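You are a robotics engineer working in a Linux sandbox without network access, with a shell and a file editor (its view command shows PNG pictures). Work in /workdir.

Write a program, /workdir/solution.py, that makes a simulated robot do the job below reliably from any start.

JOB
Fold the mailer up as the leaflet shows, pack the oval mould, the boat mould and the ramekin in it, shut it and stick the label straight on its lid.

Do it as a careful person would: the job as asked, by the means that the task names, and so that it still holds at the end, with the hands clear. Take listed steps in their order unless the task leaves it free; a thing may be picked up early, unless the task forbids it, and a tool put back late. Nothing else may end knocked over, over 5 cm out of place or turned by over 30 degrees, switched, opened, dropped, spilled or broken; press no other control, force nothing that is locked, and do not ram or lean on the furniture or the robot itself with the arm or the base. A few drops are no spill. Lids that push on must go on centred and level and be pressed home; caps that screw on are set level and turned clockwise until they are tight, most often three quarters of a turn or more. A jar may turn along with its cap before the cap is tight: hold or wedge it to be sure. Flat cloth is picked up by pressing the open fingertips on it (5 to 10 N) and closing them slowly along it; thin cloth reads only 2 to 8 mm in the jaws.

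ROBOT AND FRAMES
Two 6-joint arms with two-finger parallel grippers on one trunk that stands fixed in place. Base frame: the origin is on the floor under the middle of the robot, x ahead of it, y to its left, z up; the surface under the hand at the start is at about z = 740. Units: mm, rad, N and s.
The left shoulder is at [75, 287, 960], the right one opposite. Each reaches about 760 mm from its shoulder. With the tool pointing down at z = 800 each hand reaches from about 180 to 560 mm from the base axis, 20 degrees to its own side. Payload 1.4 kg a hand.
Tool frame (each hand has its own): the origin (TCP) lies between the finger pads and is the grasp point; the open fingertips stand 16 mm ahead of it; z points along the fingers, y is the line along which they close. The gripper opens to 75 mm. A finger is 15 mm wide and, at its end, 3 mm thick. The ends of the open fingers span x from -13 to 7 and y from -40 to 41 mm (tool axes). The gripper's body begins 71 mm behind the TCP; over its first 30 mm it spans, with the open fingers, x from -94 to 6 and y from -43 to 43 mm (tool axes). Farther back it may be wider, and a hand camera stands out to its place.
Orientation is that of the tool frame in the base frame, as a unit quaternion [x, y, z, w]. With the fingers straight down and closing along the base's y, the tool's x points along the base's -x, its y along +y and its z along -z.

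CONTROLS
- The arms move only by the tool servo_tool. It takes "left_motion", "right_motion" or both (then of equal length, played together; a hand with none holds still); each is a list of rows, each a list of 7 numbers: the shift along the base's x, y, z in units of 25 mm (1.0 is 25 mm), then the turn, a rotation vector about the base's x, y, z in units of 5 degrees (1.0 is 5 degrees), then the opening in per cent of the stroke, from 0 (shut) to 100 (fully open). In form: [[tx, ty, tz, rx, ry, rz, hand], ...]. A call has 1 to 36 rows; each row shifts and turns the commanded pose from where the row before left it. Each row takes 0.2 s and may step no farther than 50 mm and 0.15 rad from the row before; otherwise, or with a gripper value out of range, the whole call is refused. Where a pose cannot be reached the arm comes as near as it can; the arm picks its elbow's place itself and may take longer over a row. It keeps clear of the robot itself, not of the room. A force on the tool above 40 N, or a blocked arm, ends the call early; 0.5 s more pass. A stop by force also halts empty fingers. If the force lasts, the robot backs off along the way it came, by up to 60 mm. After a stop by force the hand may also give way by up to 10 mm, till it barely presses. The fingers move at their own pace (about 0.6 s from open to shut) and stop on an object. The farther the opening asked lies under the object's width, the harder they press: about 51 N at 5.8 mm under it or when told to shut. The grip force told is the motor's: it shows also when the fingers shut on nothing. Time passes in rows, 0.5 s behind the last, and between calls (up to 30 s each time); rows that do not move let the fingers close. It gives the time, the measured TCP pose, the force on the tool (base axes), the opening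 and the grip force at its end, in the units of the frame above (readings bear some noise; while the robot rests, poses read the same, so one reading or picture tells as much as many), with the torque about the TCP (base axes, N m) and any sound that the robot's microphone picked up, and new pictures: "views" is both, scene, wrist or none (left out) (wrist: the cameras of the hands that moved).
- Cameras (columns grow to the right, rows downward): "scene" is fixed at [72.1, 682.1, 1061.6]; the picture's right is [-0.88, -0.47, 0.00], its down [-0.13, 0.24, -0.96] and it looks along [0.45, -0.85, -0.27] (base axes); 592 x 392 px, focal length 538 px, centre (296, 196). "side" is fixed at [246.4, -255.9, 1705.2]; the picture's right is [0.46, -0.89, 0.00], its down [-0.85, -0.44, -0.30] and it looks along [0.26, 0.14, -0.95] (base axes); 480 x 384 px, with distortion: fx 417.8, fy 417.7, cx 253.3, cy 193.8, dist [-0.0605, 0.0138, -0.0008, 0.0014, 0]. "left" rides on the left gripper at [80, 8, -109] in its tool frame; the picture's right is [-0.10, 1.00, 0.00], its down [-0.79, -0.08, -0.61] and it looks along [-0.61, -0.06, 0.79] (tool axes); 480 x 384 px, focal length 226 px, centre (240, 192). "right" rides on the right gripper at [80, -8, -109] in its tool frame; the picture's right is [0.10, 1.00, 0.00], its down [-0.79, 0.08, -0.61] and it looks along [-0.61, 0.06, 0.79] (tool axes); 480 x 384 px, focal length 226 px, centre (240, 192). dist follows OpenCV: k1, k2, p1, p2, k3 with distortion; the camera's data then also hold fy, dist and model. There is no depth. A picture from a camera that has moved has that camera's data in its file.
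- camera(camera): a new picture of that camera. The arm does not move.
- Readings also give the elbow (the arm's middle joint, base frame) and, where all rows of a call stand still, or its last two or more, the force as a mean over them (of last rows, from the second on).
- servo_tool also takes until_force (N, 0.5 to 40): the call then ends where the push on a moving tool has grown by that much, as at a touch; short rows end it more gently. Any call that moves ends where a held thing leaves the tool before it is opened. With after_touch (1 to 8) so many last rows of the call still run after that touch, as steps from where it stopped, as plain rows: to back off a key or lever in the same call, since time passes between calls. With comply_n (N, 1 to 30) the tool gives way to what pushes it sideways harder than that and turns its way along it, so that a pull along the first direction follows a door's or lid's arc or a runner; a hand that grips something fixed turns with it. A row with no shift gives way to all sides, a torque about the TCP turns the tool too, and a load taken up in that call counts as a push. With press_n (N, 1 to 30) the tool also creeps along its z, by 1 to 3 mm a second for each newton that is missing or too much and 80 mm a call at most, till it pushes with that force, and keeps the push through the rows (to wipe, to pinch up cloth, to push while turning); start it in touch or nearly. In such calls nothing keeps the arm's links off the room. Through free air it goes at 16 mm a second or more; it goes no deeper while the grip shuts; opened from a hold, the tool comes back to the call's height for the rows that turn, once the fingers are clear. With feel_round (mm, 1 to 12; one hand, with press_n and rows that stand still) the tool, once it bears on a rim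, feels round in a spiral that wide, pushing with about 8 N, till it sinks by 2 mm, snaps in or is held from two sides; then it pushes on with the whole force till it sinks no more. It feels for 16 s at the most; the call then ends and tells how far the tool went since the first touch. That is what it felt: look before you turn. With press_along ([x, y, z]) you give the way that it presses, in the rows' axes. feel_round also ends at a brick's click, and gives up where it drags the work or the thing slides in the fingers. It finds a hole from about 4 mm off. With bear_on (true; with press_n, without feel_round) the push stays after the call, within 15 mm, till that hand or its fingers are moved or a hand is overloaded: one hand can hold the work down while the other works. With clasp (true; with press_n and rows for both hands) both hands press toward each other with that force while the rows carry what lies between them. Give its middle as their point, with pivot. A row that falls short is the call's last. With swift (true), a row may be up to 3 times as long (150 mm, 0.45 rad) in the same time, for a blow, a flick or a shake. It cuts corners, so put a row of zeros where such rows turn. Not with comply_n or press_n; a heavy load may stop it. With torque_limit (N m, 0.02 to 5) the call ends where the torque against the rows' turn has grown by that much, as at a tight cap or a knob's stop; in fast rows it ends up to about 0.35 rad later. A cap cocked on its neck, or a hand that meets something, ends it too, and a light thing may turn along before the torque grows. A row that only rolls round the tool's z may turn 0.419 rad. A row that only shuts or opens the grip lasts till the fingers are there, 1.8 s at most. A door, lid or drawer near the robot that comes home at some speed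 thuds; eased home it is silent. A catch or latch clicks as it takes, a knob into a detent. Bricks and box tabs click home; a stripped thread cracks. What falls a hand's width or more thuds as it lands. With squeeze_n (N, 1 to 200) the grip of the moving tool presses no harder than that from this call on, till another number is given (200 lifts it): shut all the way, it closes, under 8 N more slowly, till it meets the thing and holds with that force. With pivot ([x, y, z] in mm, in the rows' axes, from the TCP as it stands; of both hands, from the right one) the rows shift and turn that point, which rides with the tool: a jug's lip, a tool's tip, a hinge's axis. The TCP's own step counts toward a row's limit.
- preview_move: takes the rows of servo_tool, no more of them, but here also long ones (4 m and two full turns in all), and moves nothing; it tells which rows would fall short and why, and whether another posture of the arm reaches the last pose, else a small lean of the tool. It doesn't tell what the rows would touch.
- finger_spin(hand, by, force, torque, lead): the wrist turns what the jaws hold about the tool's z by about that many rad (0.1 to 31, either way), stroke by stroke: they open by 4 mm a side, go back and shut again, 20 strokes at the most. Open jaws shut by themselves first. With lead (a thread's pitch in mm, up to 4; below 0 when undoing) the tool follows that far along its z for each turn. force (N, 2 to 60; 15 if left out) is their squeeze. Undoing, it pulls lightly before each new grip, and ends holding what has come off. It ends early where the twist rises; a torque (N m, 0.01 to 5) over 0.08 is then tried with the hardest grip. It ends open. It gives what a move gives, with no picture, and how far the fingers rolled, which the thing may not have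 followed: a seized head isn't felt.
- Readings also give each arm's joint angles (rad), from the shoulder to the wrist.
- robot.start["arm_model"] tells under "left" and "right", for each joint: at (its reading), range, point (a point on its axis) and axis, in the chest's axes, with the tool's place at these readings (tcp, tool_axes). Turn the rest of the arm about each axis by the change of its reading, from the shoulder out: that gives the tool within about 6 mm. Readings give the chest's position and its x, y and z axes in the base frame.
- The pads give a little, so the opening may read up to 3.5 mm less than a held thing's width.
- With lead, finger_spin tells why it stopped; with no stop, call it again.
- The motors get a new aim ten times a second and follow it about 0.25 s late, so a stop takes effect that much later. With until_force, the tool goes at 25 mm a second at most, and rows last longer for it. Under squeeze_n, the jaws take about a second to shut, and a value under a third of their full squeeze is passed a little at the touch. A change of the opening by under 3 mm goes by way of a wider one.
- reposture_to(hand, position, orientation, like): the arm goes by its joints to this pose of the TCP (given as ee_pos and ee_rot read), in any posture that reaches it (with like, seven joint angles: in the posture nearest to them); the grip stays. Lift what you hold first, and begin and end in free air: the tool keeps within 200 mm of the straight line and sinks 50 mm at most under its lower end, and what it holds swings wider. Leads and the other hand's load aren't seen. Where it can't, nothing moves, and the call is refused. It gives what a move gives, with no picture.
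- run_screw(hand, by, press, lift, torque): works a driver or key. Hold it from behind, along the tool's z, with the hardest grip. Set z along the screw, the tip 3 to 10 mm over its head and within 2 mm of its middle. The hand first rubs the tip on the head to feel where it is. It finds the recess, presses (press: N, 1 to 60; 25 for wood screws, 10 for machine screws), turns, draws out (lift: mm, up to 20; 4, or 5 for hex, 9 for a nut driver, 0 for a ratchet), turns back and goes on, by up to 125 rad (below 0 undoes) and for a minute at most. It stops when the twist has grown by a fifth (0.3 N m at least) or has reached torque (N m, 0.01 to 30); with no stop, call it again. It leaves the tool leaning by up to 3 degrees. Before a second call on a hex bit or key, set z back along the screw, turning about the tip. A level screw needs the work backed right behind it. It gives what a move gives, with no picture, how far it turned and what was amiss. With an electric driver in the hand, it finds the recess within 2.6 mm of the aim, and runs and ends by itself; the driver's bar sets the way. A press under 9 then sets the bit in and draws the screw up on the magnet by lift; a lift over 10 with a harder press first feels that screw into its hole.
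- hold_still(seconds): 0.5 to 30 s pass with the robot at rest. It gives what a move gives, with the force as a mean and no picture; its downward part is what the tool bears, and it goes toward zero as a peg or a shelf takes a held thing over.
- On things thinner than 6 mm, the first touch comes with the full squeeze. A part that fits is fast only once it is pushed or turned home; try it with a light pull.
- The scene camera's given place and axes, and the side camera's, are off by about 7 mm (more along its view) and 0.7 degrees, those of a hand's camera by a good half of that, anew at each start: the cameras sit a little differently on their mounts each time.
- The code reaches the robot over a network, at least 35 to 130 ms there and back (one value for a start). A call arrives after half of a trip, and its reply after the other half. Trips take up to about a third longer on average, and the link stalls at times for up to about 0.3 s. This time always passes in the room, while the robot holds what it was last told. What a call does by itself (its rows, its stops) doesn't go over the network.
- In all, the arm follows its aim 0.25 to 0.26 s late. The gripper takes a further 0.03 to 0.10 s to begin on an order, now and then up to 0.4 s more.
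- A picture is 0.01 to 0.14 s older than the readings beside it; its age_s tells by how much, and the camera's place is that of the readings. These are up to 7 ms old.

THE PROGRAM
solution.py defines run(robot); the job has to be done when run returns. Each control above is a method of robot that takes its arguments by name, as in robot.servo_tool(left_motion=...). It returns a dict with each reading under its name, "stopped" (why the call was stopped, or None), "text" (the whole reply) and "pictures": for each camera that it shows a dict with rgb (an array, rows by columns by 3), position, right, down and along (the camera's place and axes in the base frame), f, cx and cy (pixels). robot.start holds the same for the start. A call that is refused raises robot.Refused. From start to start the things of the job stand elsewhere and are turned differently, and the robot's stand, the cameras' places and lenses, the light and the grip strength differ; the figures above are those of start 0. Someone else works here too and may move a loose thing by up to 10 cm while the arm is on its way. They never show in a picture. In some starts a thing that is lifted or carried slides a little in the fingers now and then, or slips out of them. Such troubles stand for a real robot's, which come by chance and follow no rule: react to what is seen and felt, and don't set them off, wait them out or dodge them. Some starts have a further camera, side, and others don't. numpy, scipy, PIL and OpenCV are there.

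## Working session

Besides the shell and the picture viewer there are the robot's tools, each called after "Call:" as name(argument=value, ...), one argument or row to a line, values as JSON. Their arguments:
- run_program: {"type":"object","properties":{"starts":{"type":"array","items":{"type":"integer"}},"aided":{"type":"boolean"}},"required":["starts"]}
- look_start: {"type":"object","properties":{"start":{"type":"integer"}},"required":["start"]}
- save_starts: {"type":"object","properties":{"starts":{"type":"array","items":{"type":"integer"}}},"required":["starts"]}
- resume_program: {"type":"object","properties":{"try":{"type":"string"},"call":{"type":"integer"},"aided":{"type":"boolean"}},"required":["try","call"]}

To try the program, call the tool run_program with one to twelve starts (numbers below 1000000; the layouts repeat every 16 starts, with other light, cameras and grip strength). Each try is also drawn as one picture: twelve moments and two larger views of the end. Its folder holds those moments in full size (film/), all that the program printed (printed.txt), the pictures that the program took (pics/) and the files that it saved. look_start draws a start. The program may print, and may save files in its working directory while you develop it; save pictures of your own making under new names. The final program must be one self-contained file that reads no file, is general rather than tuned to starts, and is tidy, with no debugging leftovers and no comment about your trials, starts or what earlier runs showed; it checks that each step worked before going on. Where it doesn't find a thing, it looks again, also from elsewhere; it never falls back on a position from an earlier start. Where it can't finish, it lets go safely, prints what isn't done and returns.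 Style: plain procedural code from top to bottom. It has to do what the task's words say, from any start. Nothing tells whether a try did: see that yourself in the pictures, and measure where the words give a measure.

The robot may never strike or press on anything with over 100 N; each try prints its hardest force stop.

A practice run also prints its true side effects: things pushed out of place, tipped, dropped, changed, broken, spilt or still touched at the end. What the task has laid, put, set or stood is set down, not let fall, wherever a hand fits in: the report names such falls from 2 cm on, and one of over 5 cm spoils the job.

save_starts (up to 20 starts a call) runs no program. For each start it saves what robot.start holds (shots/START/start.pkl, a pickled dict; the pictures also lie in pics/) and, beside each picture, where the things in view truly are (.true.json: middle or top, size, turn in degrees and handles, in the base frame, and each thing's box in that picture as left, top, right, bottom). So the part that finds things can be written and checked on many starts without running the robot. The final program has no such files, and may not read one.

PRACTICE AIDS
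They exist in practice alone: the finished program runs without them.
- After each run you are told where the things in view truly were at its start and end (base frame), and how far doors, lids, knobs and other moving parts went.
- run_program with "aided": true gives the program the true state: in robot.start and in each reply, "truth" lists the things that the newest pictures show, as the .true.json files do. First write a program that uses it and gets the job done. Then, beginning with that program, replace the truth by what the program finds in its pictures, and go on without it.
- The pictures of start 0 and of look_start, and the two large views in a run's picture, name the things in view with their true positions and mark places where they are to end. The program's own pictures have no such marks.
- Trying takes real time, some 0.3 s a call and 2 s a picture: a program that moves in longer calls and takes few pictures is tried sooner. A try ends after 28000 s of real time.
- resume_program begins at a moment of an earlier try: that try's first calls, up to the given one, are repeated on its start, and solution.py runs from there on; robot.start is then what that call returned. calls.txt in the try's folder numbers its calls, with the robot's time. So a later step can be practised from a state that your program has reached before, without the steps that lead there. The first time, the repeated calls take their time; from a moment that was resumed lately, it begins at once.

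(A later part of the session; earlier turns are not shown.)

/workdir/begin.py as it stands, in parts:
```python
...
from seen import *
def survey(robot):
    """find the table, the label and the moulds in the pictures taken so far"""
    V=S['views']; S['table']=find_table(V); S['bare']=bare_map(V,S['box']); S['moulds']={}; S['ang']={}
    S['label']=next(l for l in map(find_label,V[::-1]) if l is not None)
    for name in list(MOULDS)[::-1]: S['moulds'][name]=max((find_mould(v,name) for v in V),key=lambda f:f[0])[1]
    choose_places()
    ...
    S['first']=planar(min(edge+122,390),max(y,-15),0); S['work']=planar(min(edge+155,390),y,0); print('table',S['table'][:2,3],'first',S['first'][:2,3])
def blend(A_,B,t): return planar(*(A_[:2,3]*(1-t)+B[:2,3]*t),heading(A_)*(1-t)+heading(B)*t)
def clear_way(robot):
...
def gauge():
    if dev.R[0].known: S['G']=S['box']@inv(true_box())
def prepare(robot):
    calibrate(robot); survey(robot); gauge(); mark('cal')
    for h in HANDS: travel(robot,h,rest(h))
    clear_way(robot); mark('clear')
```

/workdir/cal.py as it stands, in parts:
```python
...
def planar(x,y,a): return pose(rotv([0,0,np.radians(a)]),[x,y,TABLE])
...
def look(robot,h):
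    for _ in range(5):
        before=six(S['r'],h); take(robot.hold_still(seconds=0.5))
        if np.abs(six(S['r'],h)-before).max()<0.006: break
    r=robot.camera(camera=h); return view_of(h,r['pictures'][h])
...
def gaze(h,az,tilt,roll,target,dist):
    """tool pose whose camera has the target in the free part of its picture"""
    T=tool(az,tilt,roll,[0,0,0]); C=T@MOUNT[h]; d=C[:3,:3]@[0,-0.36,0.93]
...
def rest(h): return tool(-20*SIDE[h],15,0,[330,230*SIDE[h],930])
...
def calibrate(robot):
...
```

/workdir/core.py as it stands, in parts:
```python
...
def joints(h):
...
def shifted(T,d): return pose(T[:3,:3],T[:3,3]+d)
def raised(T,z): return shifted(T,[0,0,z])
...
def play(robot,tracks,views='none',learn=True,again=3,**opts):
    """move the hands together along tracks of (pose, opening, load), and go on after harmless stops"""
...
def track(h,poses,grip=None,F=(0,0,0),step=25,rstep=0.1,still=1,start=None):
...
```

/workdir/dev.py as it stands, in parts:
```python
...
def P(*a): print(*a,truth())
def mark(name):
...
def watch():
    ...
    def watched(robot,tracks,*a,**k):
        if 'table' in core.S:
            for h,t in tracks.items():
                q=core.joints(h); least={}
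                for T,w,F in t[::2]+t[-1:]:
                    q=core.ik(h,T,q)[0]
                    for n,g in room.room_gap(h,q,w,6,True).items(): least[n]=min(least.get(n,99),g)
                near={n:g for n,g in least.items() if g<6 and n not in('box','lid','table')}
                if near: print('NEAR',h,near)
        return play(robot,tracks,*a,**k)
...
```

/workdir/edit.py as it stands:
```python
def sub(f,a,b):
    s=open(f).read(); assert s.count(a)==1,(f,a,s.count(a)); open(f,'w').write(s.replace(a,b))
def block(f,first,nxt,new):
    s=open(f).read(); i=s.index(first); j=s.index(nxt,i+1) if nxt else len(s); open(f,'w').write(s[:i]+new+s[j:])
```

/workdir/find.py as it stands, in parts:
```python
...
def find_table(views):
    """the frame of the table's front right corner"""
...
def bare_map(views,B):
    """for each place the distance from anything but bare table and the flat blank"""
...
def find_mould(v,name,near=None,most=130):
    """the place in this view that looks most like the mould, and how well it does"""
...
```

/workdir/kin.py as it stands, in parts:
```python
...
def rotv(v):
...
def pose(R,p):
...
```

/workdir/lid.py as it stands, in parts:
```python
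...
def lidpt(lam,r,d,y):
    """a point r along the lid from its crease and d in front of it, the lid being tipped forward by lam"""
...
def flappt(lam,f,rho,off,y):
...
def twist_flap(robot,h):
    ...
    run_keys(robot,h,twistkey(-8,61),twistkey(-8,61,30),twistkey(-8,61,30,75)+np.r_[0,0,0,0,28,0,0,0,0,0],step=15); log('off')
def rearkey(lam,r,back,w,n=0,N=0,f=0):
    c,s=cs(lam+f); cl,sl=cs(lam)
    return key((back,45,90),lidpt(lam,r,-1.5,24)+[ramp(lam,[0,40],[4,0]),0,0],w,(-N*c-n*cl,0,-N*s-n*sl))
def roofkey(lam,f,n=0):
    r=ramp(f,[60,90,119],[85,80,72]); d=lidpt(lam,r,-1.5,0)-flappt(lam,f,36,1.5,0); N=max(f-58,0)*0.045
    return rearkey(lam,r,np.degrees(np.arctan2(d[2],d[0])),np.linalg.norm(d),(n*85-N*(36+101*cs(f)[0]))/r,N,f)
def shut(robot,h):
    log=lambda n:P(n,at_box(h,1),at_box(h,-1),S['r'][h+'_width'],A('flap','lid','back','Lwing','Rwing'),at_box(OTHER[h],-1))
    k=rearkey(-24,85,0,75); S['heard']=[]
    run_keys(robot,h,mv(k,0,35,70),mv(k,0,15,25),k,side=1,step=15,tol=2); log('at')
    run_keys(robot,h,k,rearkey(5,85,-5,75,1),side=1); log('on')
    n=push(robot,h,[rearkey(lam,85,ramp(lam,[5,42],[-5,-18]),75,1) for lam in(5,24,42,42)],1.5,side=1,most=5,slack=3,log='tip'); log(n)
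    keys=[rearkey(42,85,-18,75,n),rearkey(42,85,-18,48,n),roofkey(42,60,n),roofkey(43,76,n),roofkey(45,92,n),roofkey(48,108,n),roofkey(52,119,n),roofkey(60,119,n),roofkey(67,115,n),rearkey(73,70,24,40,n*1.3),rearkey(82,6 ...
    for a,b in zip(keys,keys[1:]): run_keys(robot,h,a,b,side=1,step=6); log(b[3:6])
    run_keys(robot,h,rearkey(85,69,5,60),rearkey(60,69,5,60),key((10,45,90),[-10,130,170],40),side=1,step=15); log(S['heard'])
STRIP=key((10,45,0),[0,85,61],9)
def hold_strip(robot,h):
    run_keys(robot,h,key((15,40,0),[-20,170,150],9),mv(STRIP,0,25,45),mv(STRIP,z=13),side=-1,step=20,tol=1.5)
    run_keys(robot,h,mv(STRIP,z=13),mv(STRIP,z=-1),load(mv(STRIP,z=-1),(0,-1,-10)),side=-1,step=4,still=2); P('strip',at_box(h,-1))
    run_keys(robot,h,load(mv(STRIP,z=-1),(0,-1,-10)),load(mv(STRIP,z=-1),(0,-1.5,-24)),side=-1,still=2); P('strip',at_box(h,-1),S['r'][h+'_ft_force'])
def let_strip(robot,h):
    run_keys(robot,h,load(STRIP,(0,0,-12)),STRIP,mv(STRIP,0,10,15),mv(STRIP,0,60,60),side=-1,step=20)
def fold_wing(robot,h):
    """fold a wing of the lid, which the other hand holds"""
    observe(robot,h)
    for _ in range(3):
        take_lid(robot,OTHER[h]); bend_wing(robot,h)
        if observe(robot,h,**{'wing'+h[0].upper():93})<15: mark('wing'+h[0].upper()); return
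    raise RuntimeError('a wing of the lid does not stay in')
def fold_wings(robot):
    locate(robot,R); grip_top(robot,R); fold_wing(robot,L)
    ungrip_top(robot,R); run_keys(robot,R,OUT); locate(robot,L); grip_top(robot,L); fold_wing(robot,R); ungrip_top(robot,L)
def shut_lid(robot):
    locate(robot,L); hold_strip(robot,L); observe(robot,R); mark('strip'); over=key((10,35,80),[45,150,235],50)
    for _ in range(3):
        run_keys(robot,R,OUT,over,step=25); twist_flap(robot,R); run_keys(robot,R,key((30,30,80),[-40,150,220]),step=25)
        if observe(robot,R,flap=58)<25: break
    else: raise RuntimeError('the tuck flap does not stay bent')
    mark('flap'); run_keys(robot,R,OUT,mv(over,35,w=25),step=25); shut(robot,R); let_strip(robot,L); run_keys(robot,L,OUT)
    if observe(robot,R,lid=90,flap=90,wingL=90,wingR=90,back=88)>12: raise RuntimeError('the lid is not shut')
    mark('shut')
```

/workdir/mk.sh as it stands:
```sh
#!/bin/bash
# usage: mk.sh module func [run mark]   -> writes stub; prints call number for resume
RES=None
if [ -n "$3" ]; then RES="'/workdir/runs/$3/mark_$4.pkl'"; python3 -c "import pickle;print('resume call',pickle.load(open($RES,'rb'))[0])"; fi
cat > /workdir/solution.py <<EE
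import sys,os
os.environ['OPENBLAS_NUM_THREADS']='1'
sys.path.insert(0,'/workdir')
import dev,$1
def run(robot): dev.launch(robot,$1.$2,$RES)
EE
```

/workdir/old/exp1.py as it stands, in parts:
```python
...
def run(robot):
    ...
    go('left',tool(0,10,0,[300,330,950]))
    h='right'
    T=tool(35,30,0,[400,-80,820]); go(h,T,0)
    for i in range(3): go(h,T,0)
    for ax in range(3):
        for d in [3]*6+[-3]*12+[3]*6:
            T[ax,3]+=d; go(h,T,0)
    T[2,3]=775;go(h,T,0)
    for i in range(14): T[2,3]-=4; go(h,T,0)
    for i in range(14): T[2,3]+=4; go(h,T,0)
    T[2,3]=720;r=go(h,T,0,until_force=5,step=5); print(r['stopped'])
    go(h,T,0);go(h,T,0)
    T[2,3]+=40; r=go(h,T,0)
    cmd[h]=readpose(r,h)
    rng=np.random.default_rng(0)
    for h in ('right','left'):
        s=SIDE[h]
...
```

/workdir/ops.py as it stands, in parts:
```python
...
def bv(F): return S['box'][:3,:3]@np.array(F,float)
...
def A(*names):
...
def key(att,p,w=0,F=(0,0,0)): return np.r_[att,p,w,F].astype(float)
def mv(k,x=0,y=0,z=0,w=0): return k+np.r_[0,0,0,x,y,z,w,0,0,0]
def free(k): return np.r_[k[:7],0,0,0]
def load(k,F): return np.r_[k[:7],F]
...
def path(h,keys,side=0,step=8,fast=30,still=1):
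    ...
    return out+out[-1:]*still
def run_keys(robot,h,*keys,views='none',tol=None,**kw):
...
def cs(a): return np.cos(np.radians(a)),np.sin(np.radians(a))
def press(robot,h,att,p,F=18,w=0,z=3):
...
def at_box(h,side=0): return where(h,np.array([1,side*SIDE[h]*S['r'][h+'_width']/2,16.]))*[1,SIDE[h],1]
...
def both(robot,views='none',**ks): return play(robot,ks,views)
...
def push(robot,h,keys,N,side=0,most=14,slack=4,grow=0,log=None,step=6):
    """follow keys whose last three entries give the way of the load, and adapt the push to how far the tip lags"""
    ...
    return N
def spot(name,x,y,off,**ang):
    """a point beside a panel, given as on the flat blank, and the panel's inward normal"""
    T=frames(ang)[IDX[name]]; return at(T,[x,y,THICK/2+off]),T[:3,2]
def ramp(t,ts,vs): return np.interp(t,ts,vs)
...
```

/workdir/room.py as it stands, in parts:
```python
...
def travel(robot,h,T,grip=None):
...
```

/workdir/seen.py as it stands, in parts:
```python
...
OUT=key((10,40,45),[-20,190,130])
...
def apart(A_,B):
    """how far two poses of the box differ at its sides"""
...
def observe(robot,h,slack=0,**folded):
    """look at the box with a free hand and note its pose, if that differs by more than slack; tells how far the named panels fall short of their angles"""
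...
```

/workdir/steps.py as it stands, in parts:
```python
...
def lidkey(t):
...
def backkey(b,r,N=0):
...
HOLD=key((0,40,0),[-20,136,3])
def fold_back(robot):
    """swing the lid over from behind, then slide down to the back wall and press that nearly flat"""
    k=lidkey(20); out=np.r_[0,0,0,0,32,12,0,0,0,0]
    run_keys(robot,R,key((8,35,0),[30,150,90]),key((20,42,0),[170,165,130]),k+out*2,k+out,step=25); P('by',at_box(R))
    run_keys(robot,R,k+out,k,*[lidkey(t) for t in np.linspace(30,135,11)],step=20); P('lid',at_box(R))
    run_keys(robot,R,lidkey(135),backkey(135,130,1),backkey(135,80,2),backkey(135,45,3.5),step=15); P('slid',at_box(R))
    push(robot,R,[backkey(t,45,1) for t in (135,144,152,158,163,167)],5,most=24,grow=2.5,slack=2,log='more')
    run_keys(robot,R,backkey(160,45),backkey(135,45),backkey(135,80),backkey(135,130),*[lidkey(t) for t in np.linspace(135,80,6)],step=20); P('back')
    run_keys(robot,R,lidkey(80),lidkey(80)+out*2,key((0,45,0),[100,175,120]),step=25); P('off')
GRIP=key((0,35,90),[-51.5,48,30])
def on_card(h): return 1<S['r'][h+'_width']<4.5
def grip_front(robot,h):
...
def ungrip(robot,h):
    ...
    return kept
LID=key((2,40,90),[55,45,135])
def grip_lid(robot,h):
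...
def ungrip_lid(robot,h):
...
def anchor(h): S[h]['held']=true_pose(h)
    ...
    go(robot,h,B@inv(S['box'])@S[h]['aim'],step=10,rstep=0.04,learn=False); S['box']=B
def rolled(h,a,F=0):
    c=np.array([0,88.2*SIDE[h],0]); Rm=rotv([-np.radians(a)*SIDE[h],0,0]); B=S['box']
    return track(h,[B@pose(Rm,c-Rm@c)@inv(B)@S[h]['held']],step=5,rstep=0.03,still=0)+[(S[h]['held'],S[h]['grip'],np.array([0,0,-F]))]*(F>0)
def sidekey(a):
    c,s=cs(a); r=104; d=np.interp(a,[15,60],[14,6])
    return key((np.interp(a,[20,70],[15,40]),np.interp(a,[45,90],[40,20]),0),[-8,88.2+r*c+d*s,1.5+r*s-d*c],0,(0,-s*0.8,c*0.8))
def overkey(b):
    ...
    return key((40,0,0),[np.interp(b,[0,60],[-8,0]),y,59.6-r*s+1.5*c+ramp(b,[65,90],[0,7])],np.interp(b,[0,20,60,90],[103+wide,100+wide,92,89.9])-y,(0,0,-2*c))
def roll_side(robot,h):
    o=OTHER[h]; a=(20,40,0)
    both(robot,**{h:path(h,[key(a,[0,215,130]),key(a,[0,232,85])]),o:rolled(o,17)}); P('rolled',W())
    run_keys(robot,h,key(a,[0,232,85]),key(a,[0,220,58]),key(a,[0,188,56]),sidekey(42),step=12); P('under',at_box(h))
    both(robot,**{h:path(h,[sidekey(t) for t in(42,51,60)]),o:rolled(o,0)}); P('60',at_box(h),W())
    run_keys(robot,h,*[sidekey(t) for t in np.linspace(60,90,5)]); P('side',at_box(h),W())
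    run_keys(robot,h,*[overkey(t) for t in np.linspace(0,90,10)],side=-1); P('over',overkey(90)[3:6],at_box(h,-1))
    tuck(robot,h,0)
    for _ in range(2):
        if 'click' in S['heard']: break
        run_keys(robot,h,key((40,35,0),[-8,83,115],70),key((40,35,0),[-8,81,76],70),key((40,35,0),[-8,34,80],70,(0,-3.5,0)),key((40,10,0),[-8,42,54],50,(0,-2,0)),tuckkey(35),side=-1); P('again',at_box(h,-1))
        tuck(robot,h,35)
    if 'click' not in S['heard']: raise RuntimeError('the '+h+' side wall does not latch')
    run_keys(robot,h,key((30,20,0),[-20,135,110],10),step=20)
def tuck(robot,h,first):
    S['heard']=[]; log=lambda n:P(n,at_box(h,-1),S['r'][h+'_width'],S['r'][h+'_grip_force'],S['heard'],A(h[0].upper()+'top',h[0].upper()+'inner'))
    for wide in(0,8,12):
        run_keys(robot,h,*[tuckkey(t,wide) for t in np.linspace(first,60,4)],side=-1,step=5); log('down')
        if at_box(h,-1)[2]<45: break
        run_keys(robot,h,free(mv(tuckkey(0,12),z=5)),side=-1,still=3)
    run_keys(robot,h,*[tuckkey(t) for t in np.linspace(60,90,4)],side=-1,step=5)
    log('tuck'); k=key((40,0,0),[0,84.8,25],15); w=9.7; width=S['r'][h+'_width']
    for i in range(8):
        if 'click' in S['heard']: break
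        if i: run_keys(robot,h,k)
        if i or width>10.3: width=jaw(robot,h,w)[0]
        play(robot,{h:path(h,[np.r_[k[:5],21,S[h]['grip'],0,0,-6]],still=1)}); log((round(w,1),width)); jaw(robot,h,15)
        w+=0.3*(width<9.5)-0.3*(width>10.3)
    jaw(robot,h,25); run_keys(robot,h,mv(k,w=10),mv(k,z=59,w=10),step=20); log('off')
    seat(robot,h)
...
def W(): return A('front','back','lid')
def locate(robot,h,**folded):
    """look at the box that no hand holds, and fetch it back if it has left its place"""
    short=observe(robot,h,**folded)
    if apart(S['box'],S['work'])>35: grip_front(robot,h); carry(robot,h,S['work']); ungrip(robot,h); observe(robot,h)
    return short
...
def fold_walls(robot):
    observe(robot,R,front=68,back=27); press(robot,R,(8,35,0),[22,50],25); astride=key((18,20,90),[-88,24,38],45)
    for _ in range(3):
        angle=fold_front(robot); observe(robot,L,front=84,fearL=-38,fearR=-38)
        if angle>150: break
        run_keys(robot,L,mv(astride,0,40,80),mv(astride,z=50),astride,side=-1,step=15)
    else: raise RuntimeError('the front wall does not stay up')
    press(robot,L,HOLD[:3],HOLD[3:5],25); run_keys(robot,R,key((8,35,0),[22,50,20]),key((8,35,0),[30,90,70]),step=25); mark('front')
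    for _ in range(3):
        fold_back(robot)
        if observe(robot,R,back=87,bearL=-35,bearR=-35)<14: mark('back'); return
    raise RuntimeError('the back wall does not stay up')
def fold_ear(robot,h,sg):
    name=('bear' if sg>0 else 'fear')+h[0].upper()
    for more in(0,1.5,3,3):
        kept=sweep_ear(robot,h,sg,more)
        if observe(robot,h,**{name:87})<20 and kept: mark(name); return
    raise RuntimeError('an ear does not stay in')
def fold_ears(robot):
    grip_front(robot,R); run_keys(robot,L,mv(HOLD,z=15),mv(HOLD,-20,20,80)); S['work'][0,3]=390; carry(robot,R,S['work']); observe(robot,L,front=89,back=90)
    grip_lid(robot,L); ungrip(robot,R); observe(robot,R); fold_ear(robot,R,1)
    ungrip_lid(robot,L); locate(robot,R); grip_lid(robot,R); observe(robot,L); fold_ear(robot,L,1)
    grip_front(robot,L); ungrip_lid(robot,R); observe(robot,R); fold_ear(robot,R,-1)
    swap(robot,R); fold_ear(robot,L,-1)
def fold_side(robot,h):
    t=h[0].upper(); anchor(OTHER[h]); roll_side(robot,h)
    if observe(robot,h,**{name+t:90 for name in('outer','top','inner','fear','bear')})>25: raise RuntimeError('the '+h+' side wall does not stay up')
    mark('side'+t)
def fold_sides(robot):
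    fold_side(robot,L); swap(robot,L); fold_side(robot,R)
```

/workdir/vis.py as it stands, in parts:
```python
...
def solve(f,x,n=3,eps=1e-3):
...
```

```bash
cd /workdir && cat > e1.py <<'EOF'
from edit import sub,block
# steer
sub('ops.py',"def spot(name",'''def steer(robot,h,keys,side=0,log=None):
    """follow keys, and add to their load what keeps the fingertip on its way in the box's X and Z"""
    extra=np.zeros(3)
    for a,b in zip(keys,keys[1:]):
        for _ in range(3):
            S[h]['F']=np.zeros(3); play(robot,{h:path(h,[load(k,k[7:]+extra) for k in(a,b)],side,6)[1:]}); a=b
            lag=(b[3:6]-at_box(h,side))[::2]
            if log: log((b[3:6],extra))
            T,P_,A_=fk(h,joints(h)); J=np.cross(A_,at(T,TIP)-P_)@S['box'][:3,:3:2]
            if np.linalg.norm(lag)>1.5: extra[::2]+=np.clip(600*np.linalg.solve(J.T/KP@J,lag),-2,2); extra/=max(1,np.linalg.norm(extra)/8)
            if np.linalg.norm(lag)<3.5: break
def spot(name''')
# shut
block('lid.py',"def rearkey","def fold_wing(",'''def rearkey(lam,r,back,w,n=0,N=0,f=0):
    c,s=cs(lam+f); cl,sl=cs(lam)
    return key((back,38,90),lidpt(lam,r,-1.5,-12)+[ramp(lam,[0,40],[4,0]),0,0],w,(-N*c-n*cl,0,-N*s-n*sl))
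def roofkey(lam,f,n=0):
    r=ramp(f,[60,90,116],[85,80,72]); d=lidpt(lam,r,-1.5,0)-flappt(lam,f,36,1.5,0); N=max(f-58,0)*0.045
    return rearkey(lam,r,np.degrees(np.arctan2(d[2],d[0])),np.linalg.norm(d),(n*85-N*(36+101*cs(f)[0]))/r,N,f)
def shut(robot,h):
    log=lambda n:P(n,at_box(h,1),at_box(h,-1),S['r'][h+'_width'],A('flap','lid','back'),at_box(OTHER[h],-1))
    k=rearkey(-24,85,0,75); S['heard']=[]
    run_keys(robot,h,mv(k,0,55,70),mv(k,0,15,25),k,side=1,step=15,tol=2); log('at')
    run_keys(robot,h,k,rearkey(5,85,-5,75,1),side=1); log('on')
    n=min(2.5,push(robot,h,[rearkey(lam,85,ramp(lam,[5,42],[-5,-18]),75,1) for lam in(5,24,42)],1.5,side=1,most=4,slack=5,log='tip')); log(n)
    steer(robot,h,[rearkey(42,85,-18,75,n),rearkey(42,85,-18,48,n)]+[roofkey(lam,f,n) for lam,f in((42,60),(43,76),(45,92),(48,106),(52,116),(59,116),(67,112))],1,log)
    keys=[roofkey(67,112,n),rearkey(71,70,15,45,n+1),rearkey(78,70,-8,50,n+2),rearkey(93,72,-15,50,9)]
    for a,b in zip(keys,keys[1:]): run_keys(robot,h,a,b,side=1,step=6); log(b[3:6])
    run_keys(robot,h,rearkey(85,72,-15,50),rearkey(60,72,-10,50),key((10,45,90),[-10,130,170],40),side=1,step=15); log(S['heard'])
STRIP=key((10,45,0),[0,83,61],9.5)
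def hold_strip(robot,h):
    """bear down on top of a side wall, which the lower fingertip first finds by pushing the box a little"""
    feel=key(STRIP[:3],[0,83,54.5],16)
    for _ in range(3):
        locate(robot,h); run_keys(robot,h,key((15,40,0),[-20,170,150],16),mv(feel,0,45,40),mv(feel,y=18),side=1,step=20,tol=1.5)
        run_keys(robot,h,mv(feel,y=18),load(feel,(0,-1,0)),side=1,step=4,still=2); P('felt',at_box(h,1))
        S['box']=shifted(S['box'],bv([0,SIDE[h]*(at_box(h,1)[1]-89.7),0]))
        run_keys(robot,h,mv(STRIP,z=3),load(STRIP,(0,-1,-10)),side=-1,step=4,still=2); P('strip',at_box(h,-1))
        if 56<at_box(h,-1)[2]<65:
            run_keys(robot,h,load(STRIP,(0,-1,-10)),load(STRIP,(0,-1.5,-24)),side=-1,still=2); P('strip',at_box(h,-1),S['r'][h+'_ft_force'])
            if at_box(h,-1)[2]>51: return
        let_strip(robot,h)
    raise RuntimeError('the box cannot be held down')
def let_strip(robot,h):
    k=np.r_[STRIP[:3],at_box(h,-1),STRIP[6:]]
    run_keys(robot,h,load(k,(0,0,-10)),mv(k,z=4),mv(k,0,10,20),mv(STRIP,0,60,60),side=-1,step=20); run_keys(robot,h,OUT)
''')
block('lid.py',"def shut_lid",None,'''def shut_lid(robot):
    hold_strip(robot,L); observe(robot,R); mark('strip'); over=key((10,35,80),[45,150,235],50)
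    for _ in range(3):
        run_keys(robot,R,OUT,over,step=25); twist_flap(robot,R); run_keys(robot,R,key((30,30,80),[-40,150,220]),step=25)
        if observe(robot,R,flap=58)<25: break
    else: raise RuntimeError('the tuck flap does not stay bent')
    mark('flap')
    for _ in range(4):
        run_keys(robot,R,OUT,mv(over,35,w=25),step=25); shut(robot,R); let_strip(robot,L)
        if observe(robot,R,lid=90,flap=90,wingL=90,wingR=90,back=88)<12: mark('shut'); return
        S['ang'].update(lid=50,flap=55); hold_strip(robot,L); observe(robot,R)
    raise RuntimeError('the lid does not stay shut')
''')
# sides
sub('steps.py',"GRIP=key((0,35,90),[-51.5,48,30])","GRIP=key((3,35,90),[-53,48,30])")
block('steps.py',"def rolled","def sidekey",'''def rolled(h,a):
    """a track for the hand that holds the front wall, on which the box rolls by a onto this hand's side"""
    c=np.array([0,88.2*SIDE[h],0]); Rm=rotv([-np.radians(a)*SIDE[h],0,0]); B=S['box']; lift=a/4*('outer'+h[0].upper() in S['ang'])
    return track(h,[B@pose(Rm,c-Rm@c+[0,0,lift])@inv(B)@S[h]['held']],step=5,rstep=0.03,still=0)
''')
block('steps.py',"def roll_side","def tuck(",'''def beside(y,z): return key((20,40,0),[-4,y,z])
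def raise_side(robot,h):
    """roll the box so that a finger gets under a side panel, and bend that till it stays off the table"""
    o=OTHER[h]; anchor(o)
    both(robot,**{h:path(h,[beside(215,130),beside(236,85)]),o:rolled(o,17)}); P('rolled',W())
    run_keys(robot,h,beside(236,85),beside(230,30),beside(195,30),beside(188,56),sidekey(42),step=12); P('under',at_box(h))
    both(robot,**{h:path(h,[sidekey(t) for t in(42,51,60)]),o:rolled(o,0)}); P('60',at_box(h),W())
    run_keys(robot,h,sidekey(60),sidekey(72),*[free(sidekey(t)) for t in(55,35,22)],beside(228,32),beside(232,90),step=15)
    run_keys(robot,o,GRIP,mv(GRIP,w=10),mv(GRIP,w=10),GRIP,still=3)
    if not on_card(o): ungrip(robot,o); observe(robot,o); grip_front(robot,o)
def roll_side(robot,h):
    run_keys(robot,h,beside(215,130),beside(232,90),beside(226,24),beside(196,24),step=15); P('under',at_box(h))
    run_keys(robot,h,beside(196,24),*[sidekey(t) for t in np.linspace(24,90,8)],step=10); P('side',at_box(h),W())
    run_keys(robot,h,*[overkey(t) for t in np.linspace(0,90,10)],side=-1); P('over',overkey(90)[3:6],at_box(h,-1))
    tuck(robot,h,0)
    if 'click' not in S['heard']: raise RuntimeError('the '+h+' side wall does not latch')
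    run_keys(robot,h,key((30,20,0),[-20,135,110],10),step=20)
''')
sub('steps.py',"for i in range(8):","for i in range(14):")
sub('steps.py',"def locate(robot,h,**folded):","def locate(robot,h,most=35,**folded):")
sub('steps.py',"if apart(S['box'],S['work'])>35: grip","if apart(S['box'],S['work'])>most: grip")
sub('steps.py',"ungrip_lid(robot,L); locate(robot,R);","ungrip_lid(robot,L); locate(robot,R,15);")
sub('steps.py',"LID=key((2,40,90),[55,45,135])","LID=key((2,40,90),[52,45,135])")
sub('steps.py',"<20 and kept:","<20 and (kept or sg>0):")
sub('steps.py',"S['work'][0,3]=390;","S['work'][0,3]=np.clip(S['edge']+45,372,390);")
sub('steps.py',"press(robot,R,(8,35,0),[22,50],25)","press(robot,R,(8,35,0),[22,50],23)")
sub('steps.py',"press(robot,L,HOLD[:3],HOLD[3:5],25)","press(robot,L,HOLD[:3],HOLD[3:5],22)")
sub('steps.py',"run_keys(robot,R,lidkey(135),backkey(135,130,1),backkey(135,80,2),backkey(135,45,3.5),step=15); P('slid',at_box(R))",
 "run_keys(robot,R,lidkey(135),backkey(135,130,1),backkey(135,80,2),step=15); steer(robot,R,[backkey(135,80,2),backkey(135,60,3),backkey(135,46,3.5)],log=lambda n:P(n,at_box(R)))")
block('steps.py',"def fold_side(","def fold_sides",'''def fold_side(robot,h):
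    t=h[0].upper()
    for _ in range(3):
        raise_side(robot,h)
        if observe(robot,h,**{'outer'+t:33})<15: break
    else: raise RuntimeError('the '+h+' side panel cannot be raised')
    mark('raised'+t); roll_side(robot,h)
    if observe(robot,h,**{name+t:90 for name in('outer','top','inner','fear','bear')})>25: raise RuntimeError('the '+h+' side wall does not stay up')
    mark('side'+t)
''')
# survey
block('begin.py',"def survey","def blend",'''LOOKOUTS=[(R,480,-340),(L,450,230),(R,520,-200),(L,500,60),(R,400,-420),(L,330,280)]
def find_things(views):
    """tells whether the table, the label and the moulds all show in these pictures"""
    S['table']=find_table(views); S['bare']=bare_map(views,S['box']); S['moulds']={}
    S['label']=next((B for B in map(find_label,views[::-1]) if B is not None),None)
    if S['table'] is None or S['label'] is None: return False
    for name in list(MOULDS)[::-1]:
        share,B=max((find_mould(v,name) for v in views),key=lambda f:f[0]); print('found',name,share)
        if share<0.4: return False
        S['moulds'][name]=B
    return True
def survey(robot):
    """look round till all things are found"""
    S['ang']={}
    for k,(h,x,y) in enumerate(LOOKOUTS):
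        az=np.degrees(np.arctan2(y-300*SIDE[h],x-60))
        go(robot,h,raised(rest(h),40),gaze(h,az,10,0,[x,y,TABLE],380),step=40,rstep=0.13); S['views'].append(look(robot,h)); go(robot,h,rest(h),step=40,rstep=0.13)
        if k%2 and find_things(S['views']): return
    raise RuntimeError('not all things are to be seen')
def choose_places():
    """where the blank is first bent and where it is folded: clear of the neighbour, the feeder and the leaflet"""
    y=max(np.clip(at(S['table'],[100,495,0])[1],-45,0),S['label'][1,3]+325); edge=S['edge']=at(S['table'],[0,-S['table'][1,3],0])[0]
    x=np.clip(322,edge+122,edge+134) if edge<266 else np.clip(edge+36,368,390)
    S['first']=planar(x,max(y,-15),0); S['work']=planar(min(edge+155,390),y,0); print('table',S['table'][:2,3],'first',S['first'][:2,3])
''')
sub('begin.py',"calibrate(robot); survey(robot); gauge(); mark('cal')\n    for h in HANDS: travel(robot,h,rest(h))\n","calibrate(robot); survey(robot); choose_places(); gauge(); mark('cal')\n")
sub('dev.py',"if 'table' in core.S:","if 'first' in core.S:")
EOF
python3 e1.py && python3 dry.py 0 3 4 6 8 9 9f 12 15 2>&1 | cut -c1-900
```

```text
== 0 264 0 15 park:l table -2; sweep_ear:arms -10; roll_side:arms -4; tuck:arms -2; stow:r table 2; stow:l table 1; take_label:r feeder -2
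== 3 238 -45 20 park:l table -2; fold_back:r leaflet -2; sweep_ear:arms -10; roll_side:arms -4; tuck:arms -2; stow:r table 2; stow:l table 1; take_label:r feeder -2
== 4 294 -2 16 park:l table -2; sweep_ear:arms -10; roll_side:arms -4; tuck:arms -2; stow:r table 2; stow:l table 1; take_label:r feeder -2
== 6 237 -44 18 park:l table -2; fold_back:r leaflet 1; sweep_ear:arms -10; roll_side:arms -4; tuck:arms -2; park:r table -2; stow:r table 2; stow:l table 1; take_label:r feeder -2
== 8 200 -39 26 park:l table -2; fold_back:r leaflet -9; sweep_ear:r feeder 4; sweep_ear:arms -10; roll_side:arms -4; tuck:arms -2; raise_side:r feeder 3; roll_side:r feeder -2; park:r table -2; stow:r table 2; stow:l table 1; take_label:r feeder -2
== 9 292 -45 28 park:l table -2; see_blank:arms -15; straighten:arms -2; sweep_ear:arms -10; roll_side:arms -4; tuck:arms -2; stow:r table 2; stow:l table 1; take_label:r feeder -2
== 9f 354 -45 15 park:l table -2; sweep_ear:arms -10; roll_side:arms -4; tuck:arms -2; stow:r table 2; stow:l table 1; take_label:r feeder -2
== 12 310 0 14 park:l table -2; park:r table -2; sweep_ear:arms -10; roll_side:arms -4; tuck:arms -2; stow:r table 2; stow:l table 1; take_label:r feeder -2
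== 15 198 39 14 park:l table -2; fold_back:r leaflet -7; sweep_ear:arms -10; roll_side:arms -4; tuck:arms -2; raise_side:r feeder 3; roll_side:r feeder -3; stow:r table 2; stow:l table 1; take_label:r feeder -2
```

```bash
cd /workdir && python3 - <<'EOF'
from edit import sub
sub('steps.py',"def beside(y,z): return key((20,40,0),[-4,y,z])","def beside(y,z): return key((20,ramp(y,[196,222],[40,30]),0),[-4,y,z])")
sub('steps.py',"beside(236,85)]),o:rolled","beside(232,85)]),o:rolled")
sub('steps.py',"beside(236,85),beside(230,30)","beside(232,85),beside(226,30)")
sub('steps.py',"beside(228,32),beside(232,90)","beside(222,32),beside(228,90)")
sub('steps.py',"beside(232,90),beside(226,24)","beside(228,90),beside(222,24)")
EOF
python3 dry.py 8 15 2>&1 | cut -c1-900; ./mk.sh chain whole
```

```text
== 8 200 -39 15 park:l table -2; fold_back:r leaflet -9; sweep_ear:r feeder 4; sweep_ear:arms -10; roll_side:arms -4; tuck:arms -2; raise_side:r feeder 3; roll_side:r feeder 1; park:r table -2; stow:r table 2; stow:l table 1; take_label:r feeder -2
== 15 198 39 15 park:l table -2; fold_back:r leaflet -7; sweep_ear:arms -10; roll_side:arms -4; tuck:arms -2; raise_side:r feeder 3; roll_side:r feeder -2; stow:r table 2; stow:l table 1; take_label:r feeder -2
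```

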